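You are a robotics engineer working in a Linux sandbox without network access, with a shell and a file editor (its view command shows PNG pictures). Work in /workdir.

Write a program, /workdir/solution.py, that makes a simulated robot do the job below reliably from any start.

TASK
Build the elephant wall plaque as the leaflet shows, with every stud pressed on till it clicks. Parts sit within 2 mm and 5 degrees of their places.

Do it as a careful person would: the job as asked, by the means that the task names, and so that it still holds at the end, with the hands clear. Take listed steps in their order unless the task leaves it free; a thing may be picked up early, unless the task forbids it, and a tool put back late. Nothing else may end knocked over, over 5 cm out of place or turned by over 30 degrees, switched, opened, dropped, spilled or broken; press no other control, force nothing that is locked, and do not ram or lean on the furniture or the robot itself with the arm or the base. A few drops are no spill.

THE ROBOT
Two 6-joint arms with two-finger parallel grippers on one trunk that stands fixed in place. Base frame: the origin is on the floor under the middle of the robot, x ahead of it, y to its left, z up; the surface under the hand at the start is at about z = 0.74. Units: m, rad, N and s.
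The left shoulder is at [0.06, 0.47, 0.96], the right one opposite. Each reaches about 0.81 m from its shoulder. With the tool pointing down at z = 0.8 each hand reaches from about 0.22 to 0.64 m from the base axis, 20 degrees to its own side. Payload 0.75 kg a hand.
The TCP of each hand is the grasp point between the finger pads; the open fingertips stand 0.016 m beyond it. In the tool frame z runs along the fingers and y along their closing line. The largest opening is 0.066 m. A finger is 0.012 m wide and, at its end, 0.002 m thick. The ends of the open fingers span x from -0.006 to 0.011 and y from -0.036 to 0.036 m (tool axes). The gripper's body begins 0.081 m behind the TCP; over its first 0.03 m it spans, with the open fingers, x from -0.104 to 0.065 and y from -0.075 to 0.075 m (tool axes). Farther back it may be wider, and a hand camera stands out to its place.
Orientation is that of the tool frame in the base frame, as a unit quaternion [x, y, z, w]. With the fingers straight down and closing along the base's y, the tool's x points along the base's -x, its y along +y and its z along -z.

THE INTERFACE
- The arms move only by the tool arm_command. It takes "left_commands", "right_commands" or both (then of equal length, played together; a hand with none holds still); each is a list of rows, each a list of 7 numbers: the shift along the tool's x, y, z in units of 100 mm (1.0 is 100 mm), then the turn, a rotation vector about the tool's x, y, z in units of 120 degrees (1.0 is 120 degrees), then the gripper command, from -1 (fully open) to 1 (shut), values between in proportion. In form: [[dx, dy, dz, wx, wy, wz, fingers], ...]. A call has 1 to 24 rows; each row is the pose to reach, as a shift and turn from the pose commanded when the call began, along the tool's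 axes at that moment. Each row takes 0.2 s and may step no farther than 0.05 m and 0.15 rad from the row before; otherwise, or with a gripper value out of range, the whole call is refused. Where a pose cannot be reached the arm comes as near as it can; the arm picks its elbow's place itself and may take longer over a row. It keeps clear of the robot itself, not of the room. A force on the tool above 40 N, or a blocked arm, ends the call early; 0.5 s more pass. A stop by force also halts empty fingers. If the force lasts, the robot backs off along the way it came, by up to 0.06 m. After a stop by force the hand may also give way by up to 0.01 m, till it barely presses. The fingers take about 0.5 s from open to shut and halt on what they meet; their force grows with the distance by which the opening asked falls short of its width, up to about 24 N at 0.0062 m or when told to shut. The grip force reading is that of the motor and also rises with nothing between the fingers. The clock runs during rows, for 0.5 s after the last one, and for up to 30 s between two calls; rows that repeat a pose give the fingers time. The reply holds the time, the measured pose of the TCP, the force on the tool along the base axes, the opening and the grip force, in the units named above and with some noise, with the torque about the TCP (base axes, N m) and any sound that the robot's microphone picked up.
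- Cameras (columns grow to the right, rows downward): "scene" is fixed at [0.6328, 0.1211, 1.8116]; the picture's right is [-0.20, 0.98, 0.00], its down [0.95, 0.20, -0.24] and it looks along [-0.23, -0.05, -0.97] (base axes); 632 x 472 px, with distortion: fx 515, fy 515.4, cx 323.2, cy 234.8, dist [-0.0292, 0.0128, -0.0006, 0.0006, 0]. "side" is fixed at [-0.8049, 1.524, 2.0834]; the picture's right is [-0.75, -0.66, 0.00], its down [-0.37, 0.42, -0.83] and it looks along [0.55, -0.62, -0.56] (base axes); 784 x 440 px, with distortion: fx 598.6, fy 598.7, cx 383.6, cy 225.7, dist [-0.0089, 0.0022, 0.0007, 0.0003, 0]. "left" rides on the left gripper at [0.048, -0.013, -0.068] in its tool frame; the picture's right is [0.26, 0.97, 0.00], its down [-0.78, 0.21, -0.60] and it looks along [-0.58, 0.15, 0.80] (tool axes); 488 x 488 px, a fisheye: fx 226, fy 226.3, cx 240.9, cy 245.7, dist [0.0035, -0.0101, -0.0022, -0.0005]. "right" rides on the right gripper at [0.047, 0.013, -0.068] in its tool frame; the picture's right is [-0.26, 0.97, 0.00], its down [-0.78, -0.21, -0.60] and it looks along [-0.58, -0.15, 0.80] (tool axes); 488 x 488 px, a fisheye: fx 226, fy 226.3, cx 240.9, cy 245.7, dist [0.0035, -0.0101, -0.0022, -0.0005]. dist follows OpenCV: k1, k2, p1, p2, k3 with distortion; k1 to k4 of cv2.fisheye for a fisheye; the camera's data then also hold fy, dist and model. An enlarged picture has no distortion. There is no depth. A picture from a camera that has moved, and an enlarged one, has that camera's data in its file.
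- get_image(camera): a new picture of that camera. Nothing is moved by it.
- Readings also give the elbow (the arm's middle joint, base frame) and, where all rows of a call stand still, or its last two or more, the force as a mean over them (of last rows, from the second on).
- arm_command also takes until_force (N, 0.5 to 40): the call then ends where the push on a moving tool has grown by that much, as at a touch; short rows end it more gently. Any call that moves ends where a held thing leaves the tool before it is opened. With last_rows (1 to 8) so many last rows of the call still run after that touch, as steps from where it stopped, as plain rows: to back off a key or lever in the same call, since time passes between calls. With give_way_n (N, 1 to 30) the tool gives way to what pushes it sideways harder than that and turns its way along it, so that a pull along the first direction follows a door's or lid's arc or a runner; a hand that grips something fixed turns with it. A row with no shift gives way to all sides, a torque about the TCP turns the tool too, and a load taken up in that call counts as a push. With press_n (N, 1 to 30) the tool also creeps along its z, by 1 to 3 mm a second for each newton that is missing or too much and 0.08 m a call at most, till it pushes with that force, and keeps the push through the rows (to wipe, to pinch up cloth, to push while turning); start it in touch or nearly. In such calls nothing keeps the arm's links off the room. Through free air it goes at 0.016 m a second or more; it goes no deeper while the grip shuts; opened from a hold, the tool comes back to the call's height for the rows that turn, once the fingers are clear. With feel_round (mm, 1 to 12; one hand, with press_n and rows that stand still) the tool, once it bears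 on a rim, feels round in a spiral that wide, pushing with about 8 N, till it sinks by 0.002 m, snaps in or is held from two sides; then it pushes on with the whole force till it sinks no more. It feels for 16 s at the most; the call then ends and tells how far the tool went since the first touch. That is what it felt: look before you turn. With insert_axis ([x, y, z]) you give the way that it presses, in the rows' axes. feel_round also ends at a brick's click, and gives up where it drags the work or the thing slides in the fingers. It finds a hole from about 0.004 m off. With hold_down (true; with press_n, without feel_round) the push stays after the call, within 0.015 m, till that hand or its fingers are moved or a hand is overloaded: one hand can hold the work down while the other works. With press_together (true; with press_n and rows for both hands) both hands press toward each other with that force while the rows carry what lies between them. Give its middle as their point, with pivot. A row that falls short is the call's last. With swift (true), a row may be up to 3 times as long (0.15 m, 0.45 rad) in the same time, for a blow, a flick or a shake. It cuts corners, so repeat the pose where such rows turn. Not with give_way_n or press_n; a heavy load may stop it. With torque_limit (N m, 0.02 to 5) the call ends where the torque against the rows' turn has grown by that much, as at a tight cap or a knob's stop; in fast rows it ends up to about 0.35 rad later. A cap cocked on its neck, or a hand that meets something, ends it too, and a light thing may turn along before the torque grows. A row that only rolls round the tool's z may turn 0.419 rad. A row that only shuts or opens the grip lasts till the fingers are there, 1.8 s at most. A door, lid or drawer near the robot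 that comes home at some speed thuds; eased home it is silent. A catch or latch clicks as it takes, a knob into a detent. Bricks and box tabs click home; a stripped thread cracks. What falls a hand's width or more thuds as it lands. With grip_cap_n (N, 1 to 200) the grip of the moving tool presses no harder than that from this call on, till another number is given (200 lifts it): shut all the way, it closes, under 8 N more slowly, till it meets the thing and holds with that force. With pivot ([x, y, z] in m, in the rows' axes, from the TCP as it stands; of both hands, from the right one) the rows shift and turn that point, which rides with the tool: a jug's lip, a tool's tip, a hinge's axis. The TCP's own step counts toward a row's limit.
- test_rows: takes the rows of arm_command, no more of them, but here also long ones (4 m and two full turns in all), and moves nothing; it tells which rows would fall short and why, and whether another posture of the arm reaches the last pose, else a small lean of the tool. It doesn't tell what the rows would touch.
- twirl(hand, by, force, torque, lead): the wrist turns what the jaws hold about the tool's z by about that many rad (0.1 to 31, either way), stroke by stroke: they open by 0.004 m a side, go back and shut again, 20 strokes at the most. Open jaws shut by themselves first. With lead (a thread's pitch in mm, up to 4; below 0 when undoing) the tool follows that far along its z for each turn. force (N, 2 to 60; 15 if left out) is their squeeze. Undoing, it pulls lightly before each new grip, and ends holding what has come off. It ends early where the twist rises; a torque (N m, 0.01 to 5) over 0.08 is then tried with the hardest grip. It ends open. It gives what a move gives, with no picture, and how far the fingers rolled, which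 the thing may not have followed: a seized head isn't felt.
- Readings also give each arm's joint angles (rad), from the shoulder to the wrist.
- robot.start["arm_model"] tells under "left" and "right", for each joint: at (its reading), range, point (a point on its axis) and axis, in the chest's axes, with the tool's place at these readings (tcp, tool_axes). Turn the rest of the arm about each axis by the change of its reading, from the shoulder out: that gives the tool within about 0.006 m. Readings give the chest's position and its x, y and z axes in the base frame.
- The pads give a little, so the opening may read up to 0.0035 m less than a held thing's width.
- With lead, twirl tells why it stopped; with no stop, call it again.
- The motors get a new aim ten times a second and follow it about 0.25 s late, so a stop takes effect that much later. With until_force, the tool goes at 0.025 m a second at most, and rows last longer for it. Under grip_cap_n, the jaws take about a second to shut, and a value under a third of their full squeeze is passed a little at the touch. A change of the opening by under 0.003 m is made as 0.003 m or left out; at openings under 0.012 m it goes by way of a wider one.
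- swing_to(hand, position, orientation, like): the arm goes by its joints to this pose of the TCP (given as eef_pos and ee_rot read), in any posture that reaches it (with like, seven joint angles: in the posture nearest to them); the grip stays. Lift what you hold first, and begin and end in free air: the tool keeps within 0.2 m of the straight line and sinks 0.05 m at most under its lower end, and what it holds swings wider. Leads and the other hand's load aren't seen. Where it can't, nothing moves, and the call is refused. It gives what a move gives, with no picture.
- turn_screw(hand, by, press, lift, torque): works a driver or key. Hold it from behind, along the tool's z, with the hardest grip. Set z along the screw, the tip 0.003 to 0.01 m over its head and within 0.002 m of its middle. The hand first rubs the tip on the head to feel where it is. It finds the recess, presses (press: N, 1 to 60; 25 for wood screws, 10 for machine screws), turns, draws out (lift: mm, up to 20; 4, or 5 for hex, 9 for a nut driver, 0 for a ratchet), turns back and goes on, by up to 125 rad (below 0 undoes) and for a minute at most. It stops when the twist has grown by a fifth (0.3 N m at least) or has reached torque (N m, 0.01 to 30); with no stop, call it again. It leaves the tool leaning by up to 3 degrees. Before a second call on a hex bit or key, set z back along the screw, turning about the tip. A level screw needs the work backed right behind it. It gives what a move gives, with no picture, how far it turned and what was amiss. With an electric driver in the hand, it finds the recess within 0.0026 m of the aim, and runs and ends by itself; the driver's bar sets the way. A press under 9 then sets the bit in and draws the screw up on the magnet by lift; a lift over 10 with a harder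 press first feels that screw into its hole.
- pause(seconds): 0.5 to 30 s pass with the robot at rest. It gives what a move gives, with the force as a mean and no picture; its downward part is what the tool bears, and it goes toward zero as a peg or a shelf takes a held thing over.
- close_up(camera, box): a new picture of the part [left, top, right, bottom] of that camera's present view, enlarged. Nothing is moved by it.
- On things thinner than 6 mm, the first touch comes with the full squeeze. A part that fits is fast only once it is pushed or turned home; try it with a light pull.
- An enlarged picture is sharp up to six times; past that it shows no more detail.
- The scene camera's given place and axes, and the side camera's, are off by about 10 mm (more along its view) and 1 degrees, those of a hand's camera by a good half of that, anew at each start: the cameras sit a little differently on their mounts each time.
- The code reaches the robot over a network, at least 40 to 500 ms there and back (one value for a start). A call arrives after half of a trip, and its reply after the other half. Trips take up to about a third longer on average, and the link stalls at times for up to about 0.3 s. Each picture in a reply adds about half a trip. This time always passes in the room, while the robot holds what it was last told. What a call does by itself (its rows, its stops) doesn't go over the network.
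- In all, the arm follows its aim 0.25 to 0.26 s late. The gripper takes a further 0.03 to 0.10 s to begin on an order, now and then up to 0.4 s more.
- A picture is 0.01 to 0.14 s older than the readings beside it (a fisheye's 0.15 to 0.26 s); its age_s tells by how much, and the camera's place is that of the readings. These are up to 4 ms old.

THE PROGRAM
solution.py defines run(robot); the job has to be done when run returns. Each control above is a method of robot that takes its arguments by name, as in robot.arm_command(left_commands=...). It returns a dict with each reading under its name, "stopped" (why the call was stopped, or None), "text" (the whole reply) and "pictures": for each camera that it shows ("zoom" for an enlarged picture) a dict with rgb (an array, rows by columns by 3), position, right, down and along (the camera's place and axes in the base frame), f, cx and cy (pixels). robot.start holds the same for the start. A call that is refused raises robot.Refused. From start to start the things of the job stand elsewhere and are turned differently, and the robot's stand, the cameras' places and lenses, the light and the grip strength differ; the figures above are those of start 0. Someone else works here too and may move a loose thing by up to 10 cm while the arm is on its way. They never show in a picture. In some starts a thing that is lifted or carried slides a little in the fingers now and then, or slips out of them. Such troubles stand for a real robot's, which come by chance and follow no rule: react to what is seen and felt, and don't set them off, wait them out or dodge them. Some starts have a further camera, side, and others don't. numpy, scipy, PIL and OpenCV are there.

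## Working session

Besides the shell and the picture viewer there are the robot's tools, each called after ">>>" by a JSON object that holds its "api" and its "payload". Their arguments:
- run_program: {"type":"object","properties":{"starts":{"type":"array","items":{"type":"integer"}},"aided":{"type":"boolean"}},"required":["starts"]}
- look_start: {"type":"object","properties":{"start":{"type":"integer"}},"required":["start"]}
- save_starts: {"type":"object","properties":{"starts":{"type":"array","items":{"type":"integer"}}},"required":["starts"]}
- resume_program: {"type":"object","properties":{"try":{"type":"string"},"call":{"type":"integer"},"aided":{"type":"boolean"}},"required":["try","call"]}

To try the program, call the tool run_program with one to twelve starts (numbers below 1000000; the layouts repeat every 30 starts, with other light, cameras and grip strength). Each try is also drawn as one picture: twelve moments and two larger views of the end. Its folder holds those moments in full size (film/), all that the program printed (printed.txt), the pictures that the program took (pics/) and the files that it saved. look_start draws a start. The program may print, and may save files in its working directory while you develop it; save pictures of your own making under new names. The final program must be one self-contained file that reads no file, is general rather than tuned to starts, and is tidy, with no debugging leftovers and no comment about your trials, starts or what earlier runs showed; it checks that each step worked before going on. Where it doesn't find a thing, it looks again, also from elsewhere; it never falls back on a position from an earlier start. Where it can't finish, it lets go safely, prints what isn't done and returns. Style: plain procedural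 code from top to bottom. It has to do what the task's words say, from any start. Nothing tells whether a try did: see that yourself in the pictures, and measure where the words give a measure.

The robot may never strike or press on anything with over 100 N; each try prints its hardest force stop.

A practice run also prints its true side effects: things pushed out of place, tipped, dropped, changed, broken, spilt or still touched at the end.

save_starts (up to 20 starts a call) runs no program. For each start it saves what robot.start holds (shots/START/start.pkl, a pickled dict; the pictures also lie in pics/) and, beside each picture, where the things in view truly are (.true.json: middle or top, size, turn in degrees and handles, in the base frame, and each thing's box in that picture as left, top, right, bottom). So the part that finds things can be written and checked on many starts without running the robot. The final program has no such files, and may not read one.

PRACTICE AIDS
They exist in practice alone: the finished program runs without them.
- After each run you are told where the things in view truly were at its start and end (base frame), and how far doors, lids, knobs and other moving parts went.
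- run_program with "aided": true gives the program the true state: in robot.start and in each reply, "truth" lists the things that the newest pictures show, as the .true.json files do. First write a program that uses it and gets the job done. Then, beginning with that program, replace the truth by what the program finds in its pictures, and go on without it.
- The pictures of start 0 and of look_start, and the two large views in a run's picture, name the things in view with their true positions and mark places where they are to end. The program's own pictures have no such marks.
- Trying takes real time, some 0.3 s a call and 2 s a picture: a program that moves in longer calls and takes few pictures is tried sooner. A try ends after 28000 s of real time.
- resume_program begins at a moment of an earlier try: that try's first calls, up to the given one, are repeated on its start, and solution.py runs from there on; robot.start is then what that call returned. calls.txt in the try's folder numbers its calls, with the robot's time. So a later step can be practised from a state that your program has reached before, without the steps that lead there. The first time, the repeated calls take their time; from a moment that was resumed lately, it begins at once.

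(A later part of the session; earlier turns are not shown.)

```bash
cd /workdir && cat src/s7_work.py
```

```text
# ---------------------------------------------------------------- finding things again

def look_at(robot, point, arms, shun=None):
    """Brings one of these arms' cameras over a point, turned away from the pose shun.  Returns that arm."""
    poses, costs = [], []
    for yaw in np.radians(np.arange(0, 360, 30)):
        for lean in (-0.35, 0, 0.35):
            for slant in (0.25, 0.55):
                turn, ray = leaning((0, 0, 0), yaw, lean)[:3, :3], np.array([-np.sin(slant), 0, np.cos(slant)])
                poses.append(pose(turn, point - turn @ ([48, 0, -68] + 220 * ray)))
                sameness = 0 if shun is None else turn[:, 1] @ shun[:3, 1]
                costs.append(20 * (1 + (turn @ ray)[2]) + 2 * slant + 4 * sameness)
    poses = np.array(poses)
    costs = np.array([costs + reach_costs(arm, poses, 0.3) for arm in arms])
    which, best = np.unravel_index(costs.argmin(), costs.shape)
    take_turn(robot, arms[which])
    travel(robot, arms[which], drawn_in(arms[which]["true"], poses[best]))
    return arms[which]


def forget(*things):
    WORK["loose"] = [other for other in WORK["loose"] if not any(other is thing for thing in things)]


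def look_round(robot, point):
    """Looks anew at the things round a point, and from a second side if any are missing."""
    forget(*[thing for thing in WORK["loose"] if norm(thing["T"][:2, 3] - point[:2]) < 60])
    point, shun = np.r_[point[:2], WORK["plaque"][2, 3]], None
    for _ in range(2):
        if any(lacking(kind) for kind in KIT):
            arm = look_at(robot, point, list(ARMS.values()), shun)
            grip(robot, arm, 66)
            search(robot, arm, [kind for kind in KIT if lacking(kind)], point, 190)
            shun = tool(arm)
    dbg("look round", point, " ".join("%s%.2f" % (t["kind"][:3], t["merit"]) for t in WORK["loose"]))  #D


def refind_plaque(robot, arm):
    """Measures the plaque from high above, wherever it has got to."""
    shun = None
    if arm["thing"] is None:
        grip(robot, arm, 66)
    for _ in range(3):
        look_at(robot, WORK["plaque"][:3, 3], [arm], shun)
        picture, shun = shoot(robot, arm), tool(arm)
        found = seek_plaque(picture, WORK["plaque"][2, 3])
        if found is not None:
            shift_plaque(found)
        if watch_plaque(picture):
            return
    raise RuntimeError("the plaque isn't to be seen")


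def choose(robot, kind):
    """The loose thing of this kind to take next.  If none is known, the table is searched."""
    for x, strips in ((420, (200, 340, 480)), (560, (120, 270, 420)), (300, (0, 170, 340)), (480, (0, 270, 560))):
        for arm in ARMS.values():
            if not known(kind):
                grip(robot, arm, 66)
                survey(robot, arm, strips, x)
    things = [thing for thing in WORK["loose"] if thing["kind"].endswith(kind)]
    if not things:
        WORK["loose"] = []
        raise RuntimeError(f"no {kind} is to be seen")
    return max(things, key=lambda thing: (thing["merit"] > WELL_SEEN, on_plaque(thing), thing["merit"]))


def on_plaque(thing):
    return (np.abs(carry(inv(WORK["plaque"]), thing["T"][:3, 3])[:2]) < KIT["plaque"]["line"].max(0)).all()


# ---------------------------------------------------------------- handling

LYING = (6, 6, 2, 0.01, 0.01, 0.15)         # how far a thing may be from where it was seen before
STANDING = (6, 6, 5, 0.05, 0.02, 0.15)      # the same, if it stands on its edge
HELD = (4, 4, 2, 0.08, 0.08, 0.12)          # how far it may have shifted in the fingers
PLACED = (1.5, 1.5, 6, 0.06, 0.06, 0.04)    # how far it may be from its seat on the pins
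HANDY = np.array([(345, -20), (455, 200)])  # the corners of the region where the plaque is easy to reach
LEEWAY = 34                                 # how far the plaque may be slid toward it


def room_for(T, width, thing):
    """How much wider than a thing the fingers may open with the tool at T."""
    return 2 * np.clip(elbow_room(T[None], np.array([width]), obstacles(thing))[0] - 1.5, 2, 9)


def mind_rim(picture, thing, index):
    """Makes the grasps dearer where a tray's rim is in the fingers' way.  Returns the room that one of them has."""
    poses, widths, _ = grasps(thing["kind"])
    room = elbow_room(thing["T"] @ poses, widths, rim_near(picture, thing))
    if room[index] < 4 and "rim" not in thing:
        thing["rim"] = np.maximum(7 - room, 0) ** 2 / 4
        raise RuntimeError(f"a tray's rim is in the way beside the {thing['kind']}")
    return room[index]


def distrust(thing):
    """Strikes a thing off the list, and asks for another look at where it seemed to be."""
    forget(thing)
    WORK["missed"].append(thing)
    WORK["doubt"] = thing["T"][:3, 3]


def find_again(robot, arm, picture, thing):
    """Measures a loose thing from close by.  One that is already fitted doesn't count."""
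    seen = measure(robot, arm, picture, thing["kind"], thing["T"], STANDING if thing["kind"].startswith(UP) else LYING)
    if seen is None or any(norm(gap(other["T"], seen)[:3]) < 6 for other in fitted()):
        distrust(thing)
        raise RuntimeError(f"the {thing['kind']} isn't where it was")
    thing["T"] = seen


def pick_up(robot, arm, thing, index):
    """Takes a loose thing by one of its grasps and lifts it."""
    kind, (poses, widths, _) = thing["kind"], grasps(thing["kind"])
    grasp, width = poses[index], widths[index]
    alike = norm(poses[:, :2, 3] - grasp[:2, 3], axis=1) / 8 + 3 * (1 - np.abs(poses[:, :2, 1] @ grasp[:2, 1])) < 1
    SHUNNED[kind, arm["hand"]] = SHUNNED.get((kind, arm["hand"]), 0) + 2 * alike
    take_turn(robot, arm)
    arm["opening"] = min(66, width + room_for(thing["T"] @ grasp, width, thing))
    travel(robot, arm, raised(thing["T"] @ grasp, 38))
    for height in (16, 0):
        picture = shoot(robot, arm)
        find_again(robot, arm, picture, thing)
        if height:
            if not on_plaque(thing):
                arm["opening"] = min(arm["opening"], width + 2 * max(4, mind_rim(picture, thing, index) - 1.5))
            move(robot, arm, raised(thing["T"] @ grasp, height))
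    WORK["doubt"] = thing["T"][:3, 3]
    left = sink(robot, arm, thing["T"] @ grasp, TIP, [9], 1.5)
    if left > 3:
        raise RuntimeError(f"the fingers don't get down beside the {kind}")
    grip(robot, arm, 0)
    dbg("picked", kind, "left %.1f" % left, "width %.1f/%.1f" % (arm["width"], width))  #D
    if not -4.5 < arm["width"] - width < 3:
        grip(robot, arm, width + 10)
        raise RuntimeError(f"the fingers have missed the {kind}")
    arm["load"], arm["thing"] = inv(tool(arm)) @ thing["T"], thing
    WORK["doubt"] = None
    thing.pop("rim", None)
    if not on_plaque(thing):
        WORK["vacant"].append(thing["T"][:2, 3])
    move(robot, arm, raised(tool(arm), 30))
    watch_load(robot, arm, shoot(robot, arm))


def pull_out(robot, thing):
    """Pulls a part away from the robot's stand with a fingertip in its middle hole, and a little back for room."""
    holes, corner = KIT[thing["kind"]]["holes"], TIP + [-4, 0, 0]
    hole, hook = lifted(holes[norm(holes, axis=1).argmin()]), leaning((-1, 0, 0), 0, LEANS[0]) @ flat(*-corner)
    arm = ARMS["left" if thing["T"][1, 3] > 0 else "right"]
    take_turn(robot, arm)
    arm["opening"] = 66
    travel(robot, arm, raised(flat(*carry(thing["T"], hole)) @ hook, 35))
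    find_again(robot, arm, shoot(robot, arm), thing)
    goal, arm["opening"] = flat(*carry(thing["T"], hole)) @ hook, 0
    WORK["doubt"] = thing["T"][:3, 3]
    move(robot, arm, raised(goal, 12))
    sink(robot, arm, raised(goal, -2.5), corner, [3.5], 1, 6.5)
    drag(robot, arm, (np.clip(282 - thing["T"][0, 3], 30, 60), 0))
    drag(robot, arm, (-12, 0))
    ease(robot, arm)
    move(robot, arm, raised(tool(arm), 45))
    forget(*[other for other in WORK["loose"] if norm(other["T"][:2, 3] - thing["T"][:2, 3]) < 150])
    WORK["doubt"] = None
    look_round(robot, thing["T"][:3, 3] + [80, 0, 0])


def bare_side(robot, arm):
    """On which side along the tool's y a part that is held on edge has its bare face.  The camera sees one face."""
    side, top = np.sign(arm["camera"][1, 3]), carry(arm["load"], [(0, along, 0) for along in range(-24, 25, 3)])
    face = carry(tool(arm), top + [0, side * THICK / 2, 7])
    painted = np.median(likeness_at(zoom(robot, arm, face), KIT[arm["thing"]["kind"]]["colour"], face))
    dbg("FACE %.2f" % painted)  #D
    return -side if painted > 0.46 else side


def tipping_pose(arm, turn):
    """The pose in which a hand, turned from upright by this twist, has its load on or over a free spot of the table."""
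    points, poses, options = obstacles(arm["thing"]), [], []
    for yaw in np.radians(np.arange(0, 360, 10)):
        T = leaning((0, 0, 0), yaw) @ twist(turn)
        held = carry(T @ arm["load"], KIT[arm["thing"]["kind"]]["rims"].reshape(-1, 3))
        height = WORK["plaque"][2, 3] - min(held[:, 2].min() + 15, carry(T, BULK)[:, 2].min() - 6)
        poses.append(flat(*-held[:, :2].mean(0), height) @ T)
    around = np.vstack([(0, 0), circle((0, 0), 45, 8), circle((0, 0), 90, 8)])
    for spot in WORK["vacant"]:
        for shift in np.vstack([lifted(around), lifted(around, 14)]):
            ends, free = flat(*lifted(spot) + shift) @ poses, norm(points[:, :2] - spot - shift[:2], axis=1).min()
            way = [raised(ends @ twist(-share * turn), 70 * share ** 0.4) for share in np.linspace(0, 1, 6)]
            costs = reach_costs(arm, np.vstack(way + [raised(ends @ flat(z=-40), 70)]), 0.3).reshape(7, -1).max(0)
            brink = max(0, WORK["vacant"][0][0] - spot[0] - shift[0])      # toward the table's near edge
            costs += norm(shift * [1, 1, 3]) / 20 + (max(0, 60 - free) / 15) ** 2 + (brink / 10) ** 2
            for T in WORK["tipped"]:
                costs += 4 * (norm(ends[:, :3, 3] - T[:3, 3], axis=1) < 70) + 4 * (ends[:, :3, 2] @ T[:3, 2] > 0.8)
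            costs[elbow_room(raised(ends, 6), np.zeros(len(ends)), points) < 0] = np.inf
            if np.isfinite(costs.min()):
                options.append((costs.min(), ends[costs.argmin()]))
    if not options:
        raise RuntimeError(f"there is no room to turn the {arm['thing']['kind']}")
    dbg("END %.1f" % min(cost for cost, _ in options), len(options))  #D
    return min(options, key=lambda option: option[0])[1]


def turn_over(robot, thing):
    """Takes a part that lies on its face or stands on its edge, tips it past its balance and lets it topple face up."""
    kind, on_edge, turn = thing["kind"], thing["kind"].startswith(UP), np.array([0, 0, 0, 0, -1.4, 0])
    costs = np.array([taking_costs(arm, thing, obstacles(thing)) for arm in ARMS.values()])
    if not on_edge:     # it topples best where it hangs so far from the fingers that it reaches the table
        hangs = np.array([carry(twist(turn) @ inv(T), KIT[kind]["rims"][0])[:, 2].max() for T in grasps(kind)[0]])
        costs += np.maximum(carry(twist(turn), BULK)[:, 2].max() + 15 - hangs, 0) / 4
    which, index = np.unravel_index(costs.argmin(), costs.shape)
    arm = list(ARMS.values())[which]
    dbg("TURN", thing["kind"], arm["hand"], "%.1f" % costs.min(), deg(thing["T"]), "" if on_edge else (hangs[index], hangs.max(), carry(twist(turn), BULK)[:, 2].max()))  #D
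    if not np.isfinite(costs.min()):
        distrust(thing)
        raise RuntimeError(f"no hand can take the {kind}")
    pick_up(robot, arm, thing, index)
    if on_edge:
        turn = np.array([0, 0, 0, 0.85 * bare_side(robot, arm), 0, 0])
    end = tipping_pose(arm, turn)
    dbg("END", end[:3, 3], end[:3, 2], posture(arm["true"], end))  #D
    above = raised(end @ twist(-turn), 70)
    WORK["tipped"].append(end)
    travel(robot, arm, above, rest=0)
    move(robot, arm, raised(end, 45), raised(end, 20))
    sink(robot, arm, end, TIP, [], 3)
    ease(robot, arm)
    grip(robot, arm, 26 if on_edge else 66)
    WORK["doubt"], WORK["tipped"], arm["load"], arm["thing"] = end[:3, 3], [], None, None
    forget(thing)
    move(robot, arm, raised(end @ flat(z=-40), 20), raised(end @ flat(z=-40), 70), above)
    clear_up(robot)


def watch_load(robot, arm, picture):
    """Measures how the held thing sits in the fingers."""
    kind = arm["thing"]["kind"]
    seen = measure(robot, arm, picture, kind, tool(arm) @ arm["load"], HELD) if arm["width"] > 6 else None
    if seen is None:
        raise RuntimeError(f"the {kind} has slipped")
    arm["load"] = inv(tool(arm)) @ seen


def overhang(arm):
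    """How far the fingertips stand out below the held thing's foot."""
    corners = TIP + [(x, side * arm["width"] / 2, 0) for x in (-4, 6.5) for side in (1, -1)]
    return max(0, -carry(inv(arm["load"]), corners)[:, 2].min() - KIT[arm["thing"]["kind"]]["thick"])


def easiest(arm, places):
    """Of several places on the plaque for the held thing, the easiest one for the hand."""
    poses = WORK["plaque"] @ np.array(places) @ inv(arm["load"])
    costs = reach_costs(arm, poses, 1)
    near = np.argsort(costs)[:60]
    room = np.array([elbow_room(poses[[k]], np.array([arm["width"]]), obstacles(arm["thing"]))[0] for k in near])
    roll = np.array([posture(arm["true"], poses[k])[5] for k in near])
    costs = costs[near] + (np.maximum(10 - room, 0) / 3) ** 2 + 0.1 * roll ** 2
    return places[near[costs.argmin()]], costs.min()


def hover(robot, arm, place, height):
    """Brings the held thing over a place on the plaque, which may have been moved.  Returns a picture from there."""
    travel(robot, arm, raised(WORK["plaque"] @ place @ inv(arm["load"]), height))
    picture = shoot(robot, arm)
    if not watch_plaque(picture):
        refind_plaque(robot, arm)
        travel(robot, arm, raised(WORK["plaque"] @ place @ inv(arm["load"]), height))
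        picture = shoot(robot, arm)
        watch_plaque(picture, 2)
    return picture


def line_up(robot, arm, place, spread):
    """Looks at the plaque and at the held thing.  Returns the tool's pose that puts the thing at its place."""
    picture = shoot(robot, arm)
    watch_plaque(picture, spread)
    watch_load(robot, arm, picture)
    return WORK["plaque"] @ place @ inv(arm["load"])


def let_go(robot, arm, height=32):
    """Opens the fingers a little and lifts them clear."""
    thing = arm["thing"]
    ease(robot, arm)
    thing["T"] = tool(arm) @ arm["load"]
    grip(robot, arm, arm["width"] + 1 + min(9, room_for(tool(arm), arm["width"] + 1, thing)))
    arm["load"] = arm["thing"] = None
    move(robot, arm, raised(tool(arm), height))


def lay_down(robot, arm, places):
    """Lays the held thing on the plaque, to be taken up anew, or else back where it was taken."""
    thing = arm["thing"]
    places = [place for place in places if all(norm(place[:2, 3] - spot) > 25 for spot in WORK["tried"])]
    place, cost = easiest(arm, places) if places and len(WORK["tried"]) != 3 else (None, np.inf)
    if not np.isfinite(cost):
        place = inv(WORK["plaque"]) @ thing["T"]
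    WORK["tried"].append(place[:2, 3])
    if np.isfinite(cost):
        picture = hover(robot, arm, place, 45)
    else:
        travel(robot, arm, raised(thing["T"] @ inv(arm["load"]), 45))
        picture = shoot(robot, arm)
    seen = measure(robot, arm, picture, thing["kind"], tool(arm) @ arm["load"], HELD)
    if seen is not None:
        arm["load"] = inv(tool(arm)) @ seen
    goal = raised(WORK["plaque"] @ place @ inv(arm["load"]), overhang(arm))
    move(robot, arm, raised(goal, 14))
    if sink(robot, arm, goal, arm["load"][:3, 3], [1], 2.5) > 5 and len(WORK["tried"]) < 4:
        raise RuntimeError(f"the {thing['kind']} can't be laid down there")
    WORK["tried"].clear()
    let_go(robot, arm)
    thing["T"] = flat(*thing["T"][:2, 3], (WORK["plaque"] @ place)[2, 3], yaw_of(thing["T"]))


def hole_heights(kind, T, place):
    """How far each hole of a thing at T is above its seat, and how far off its pin."""
    holes = lifted(KIT[kind]["holes"], -KIT[kind]["thick"])
    misses = carry(inv(WORK["plaque"]) @ T, holes) - carry(place, holes)
    return misses[:, 2], norm(misses[:, :2], axis=1)


def put_on(robot, arm, place, pins):
    """Lowers the held thing over its pins, as far as it slides."""
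    kind = arm["thing"]["kind"]
    model, foot = KIT[kind], place[2, 3] - KIT[kind]["thick"]
    enough, seat, skid, slant = (1.5, 0, np.inf, 0.025) if "marks" in model else (2, 1.2, 1.4, 0.045)
    gates = np.array([PINS[pin][2] - foot for pin in pins])
    lead = lifted(np.average(model["holes"], 0, gates ** 4), -model["thick"])
    watch_load(robot, arm, hover(robot, arm, place, max(gates.max() + 14, 55 - foot)))
    goal, height = WORK["plaque"] @ place @ inv(arm["load"]), gates.max() + 7
    for offset in ((0, 0), (0, 0), (0, 0), (0.7, 0), (-0.4, 0.6), (-0.4, -0.6)):
        dbg("overhang %.1f" % overhang(arm))  #D
        if overhang(arm) > gates.min() - 3.5 or not np.isfinite(reach_costs(arm, goal[None], 1, 0)[0]):
            raise RuntimeError(f"the {kind} sits too badly in the fingers")
        for _ in range(3):
            rising = tool(arm)[2, 3] < goal[2, 3] + height + 4
            move(robot, arm, *[raised(goal, height + 6)] * int(rising), raised(goal, height))
            goal = line_up(robot, arm, place, 1)
            turn = gap(tool(arm), goal)[3:]
            dbg("lined up", deg(inv(WORK["plaque"] @ place) @ tool(arm) @ arm["load"]))  #D
            if norm(turn[:2]) < slant and abs(turn[2]) * np.ptp(model["holes"], axis=0).max() < 0.8:
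                break
        descent = flat(*offset, seat) @ goal, carry(arm["load"], lead), list(gates - seat), 0.6, 8, skid
        left = sink(robot, arm, *descent)
        if np.abs(left + seat - gates + 0.9).min() < 1.3:
            wriggle(robot, arm, descent[1])
            left = sink(robot, arm, *descent)
        if left < enough and hole_heights(kind, tool(arm) @ arm["load"], place)[1].max() < skid + 0.6:
            return
        ease(robot, arm)
        goal = line_up(robot, arm, place, 1.5)
        heights, misses = hole_heights(kind, tool(arm) @ arm["load"], place)
        dbg("STUCK", heights, deg(inv(WORK["plaque"] @ place) @ tool(arm) @ arm["load"]))  #D
        if (heights.max() < enough + 1 or (heights < gates - 3).all()) and misses.max() < skid:
            return
        height = gates.max() + 6 if "radius" in model else min(heights.max(), gates.max()) + 6
    WORK["doubt"] = (WORK["plaque"] @ place)[:3, 3]
    raise RuntimeError(f"the {kind} doesn't go on its pins")


def push_on(robot, arm, thing, near, force, depth):
    """Pushes a thing down with a corner of the shut fingertips, as near to a point of its top as there is room."""
    model = KIT[thing["kind"]]
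    if "marks" in model:
        spots = np.mgrid[-90:90:4, -40:40:4].reshape(2, -1).T
        spots = spots[[depth_in(model["edge"], spot) > 4.5 for spot in spots]]
    else:
        spots = near[None] / max(1, norm(near) / (model["radius"] - 3))
    spots = carry(thing["T"], lifted(spots[np.argsort(norm(spots - near, axis=1))[:30]]))
    poses, corners, costs = [], [], []
    for yaw in np.radians(np.arange(0, 360, 20)):
        for lean in LEANS[LEANS != 0]:
            turn, corner = leaning((0, 0, 0), yaw, lean)[:3, :3], TIP + [6.5 if lean > 0 else -4, 0, 0]
            poses += [pose(turn, spot - turn @ corner) for spot in spots]
            corners += [corner] * len(spots)
            costs += list(0.2 * np.arange(len(spots)) + (lean / 0.3) ** 2 - turn[:, 1] @ tool(arm)[:3, 1])
    poses = np.array(poses)
    room = elbow_room(poses, np.zeros(len(poses)), obstacles(thing))
    costs = costs + reach_costs(arm, poses, 0.6) + 3 * np.maximum(3 - room, 0)
    goal, corner = poses[costs.argmin()], corners[costs.argmin()]
    dbg("push on %.1f lean %.0f" % (costs.min(), np.degrees(np.arcsin(goal[2, 0]))))  #D
    arm["opening"] = 0
    move(robot, arm, raised(goal, 36), raised(goal, 10))
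    sink(robot, arm, raised(goal, -1.5), corner, [2.5], 1, 4.5)
    press(robot, arm, corner, force, depth)
    move(robot, arm, raised(tool(arm), 35), rest=0)
    grip(robot, arm, 50)


def make_sure(robot, arm, thing, place, pins, clicks):
    """Looks whether a thing is on its pins, and pushes a part down to its seat and a stud till it clicks."""
    kind = thing["kind"]
    is_stud = "radius" in KIT[kind]
    gates = np.array([PINS[pin][2] for pin in pins]) - place[2, 3] + KIT[kind]["thick"]
    for attempt in range(5):
        if is_stud and WORK["clicks"] > clicks:
            return
        picture = shoot(robot, arm)
        watch_plaque(picture, 2)
        seen = measure(robot, arm, picture, kind, WORK["plaque"] @ place, PLACED)
        seen = measure(robot, arm, picture, kind, thing["T"], PLACED) if seen is None else seen
        if seen is None:
            break
        thing["T"] = seen
        heights, misses = hole_heights(kind, seen, place)
        dbg("CHECK", kind, heights, misses)  #D
        if misses.max() > 2 + 0.1 * heights.max() or (heights > gates - 1).any():
            break
        if (attempt > 0 and heights.max() < 0.65) if is_stud else heights.max() < 1.3:
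            return
        near = np.average(KIT[kind]["holes"], 0, np.maximum(heights, 0.1) ** 2)
        if is_stud:
            near = carry(inv(seen) @ WORK["plaque"], place[:3, 3] + [0, 0, heights[0]])[:2]
        push_on(robot, arm, thing, near, 29 if is_stud else 14, heights.max() + 5)
    if is_stud and WORK["clicks"] > clicks:
        return
    WORK["doubt"] = thing["T"][:3, 3] if seen is None else None
    raise RuntimeError(f"the {kind} doesn't sit at its place")


def advance(robot, kind, place, pins):
    """Takes a thing one leg of its way.  Says whether it now sits at its place."""
    slide_plaque(robot)
    thing = choose(robot, kind)
    if thing["kind"] != kind:
        turn_over(robot, thing)
        return False
    cost, arm, index, end = plan(thing, place)
    dbg("PLAN", kind, arm["hand"], "%.1f" % cost, np.degrees(LEANS[index % len(LEANS)]), "final" if end is place else deg(end), "at", grasps(kind)[0][index][:2, 3].round(), "%.0f" % np.degrees(yaw_of(grasps(kind)[0][index])))  #D
    if cost > 8 and thing["T"][0, 3] < 265 and "marks" in KIT[kind] and not on_plaque(thing):
        pull_out(robot, thing)
        return False
    if not np.isfinite(cost):
        distrust(thing)
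        forget(*filter(on_plaque, WORK["loose"]))
        raise RuntimeError(f"no hand can bring the {kind} to its place")
    pick_up(robot, arm, thing, index)
    SHUNNED.clear()
    if end is not place:
        lay_down(robot, arm, turns_of(kind, end))
        return False
    place, clicks = easiest(arm, turns_of(kind, place))[0], WORK["clicks"]
    put_on(robot, arm, place, pins)
    let_go(robot, arm)
    make_sure(robot, arm, thing, place, pins, clicks)
    WORK["fitted"].append((kind, place))
    forget(thing, *[other for other in WORK["loose"] if other["kind"].endswith(kind) and not needed(kind)])
    return True


def clear_up(robot):
    """After a trouble: empties the hands, lifts them, and looks again where things may have changed."""
    for arm in ARMS.values():
        ease(robot, arm)
        if flipped(arm):
            park(robot, arm)
        if arm["thing"] is not None and arm["width"] > 6:
            lay_down(robot, arm, resting_places(arm["thing"]["kind"], obstacles(arm["thing"])))
        elif arm["thing"] is not None:
            WORK["doubt"] = (tool(arm) @ arm["load"])[:3, 3]
            WORK["dropped"].add(arm["thing"]["kind"])
            forget(arm["thing"])
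            arm["load"] = arm["thing"] = None
        low = WORK["plaque"][2, 3] + 62 - carry(tool(arm), TIP)[2]
        if low > 5:
            move(robot, arm, raised(tool(arm), low))
    point, WORK["doubt"] = WORK["doubt"], None
    if point is not None:
        look_round(robot, point)


def hardest_place():
    """The cost of reaching the hardest of the places that are still open."""
    places = [(grasps(kind), place_of(kind, layers, pins)) for kind, layers, pins in STEPS[len(WORK["fitted"]):]]
    return max(min((own + reach_costs(arm, WORK["plaque"] @ place @ poses, 1)).min() for arm in ARMS.values())
               for (poses, _, own), place in places)


def plaque_shift():
    """How the plaque should be slid into easier reach: no more than LEEWAY in all, unless a place is out of reach."""
    here, slid = WORK["plaque"][:2, 3], sum(WORK["slides"], np.zeros(2))
    wanted = slid + LEEWAY * np.sign(np.clip(here, *HANDY) - here)
    shift = wanted / max(1, norm(wanted) / max(LEEWAY, norm(slid))) - slid
    if norm(shift) < 15 and hardest_place() > 30:
        return np.clip(HANDY.mean(0) - here, -30, 30)
    return shift


def slide_plaque(robot):
    """Slides the plaque, if need be, by a pin near its middle or by the cloth that sits on that pin."""
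    shift, places = plaque_shift(), dict(WORK["fitted"])
    if norm(shift) < 15 or len(WORK["slides"]) > 5:
        return
    WORK["slides"].append(np.zeros(2))
    kind, handle = ("cloth", places["cloth"]) if "cloth" in places else ("pin", flat(*PINS["front back"]))
    poses, widths, own = grasps(kind)
    ends = [end @ WORK["plaque"] @ handle @ poses for end in (flat(), flat(*shift))]
    costs = np.array([own + widths / 5 + sum(reach_costs(arm, end, 0.5) for end in ends) for arm in ARMS.values()])
    which, index = np.unravel_index(costs.argmin(), costs.shape)
    arm, grasp, opening = list(ARMS.values())[which], handle @ poses[index], min(66, widths[index] + 18)
    dbg("SLIDE", kind, shift, "%.1f" % costs.min(), deg(WORK["plaque"]))  #D
    take_turn(robot, arm)
    arm["opening"] = opening
    travel(robot, arm, raised(WORK["plaque"] @ grasp, 45))
    if watch_plaque(shoot(robot, arm)):
        move(robot, arm, raised(WORK["plaque"] @ grasp, 22))
        if sink(robot, arm, WORK["plaque"] @ grasp, TIP, [15], 1.5) < 4:
            grip(robot, arm, 0)
            start = tool(arm)
            drag(robot, arm, shift)
            ease(robot, arm)
            WORK["slides"][-1] = shift
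            WORK["plaque"] = flat(*gap(start, tool(arm))[:2]) @ WORK["plaque"]
            grip(robot, arm, opening)
        move(robot, arm, raised(tool(arm), 45))
    refind_plaque(robot, arm)
```

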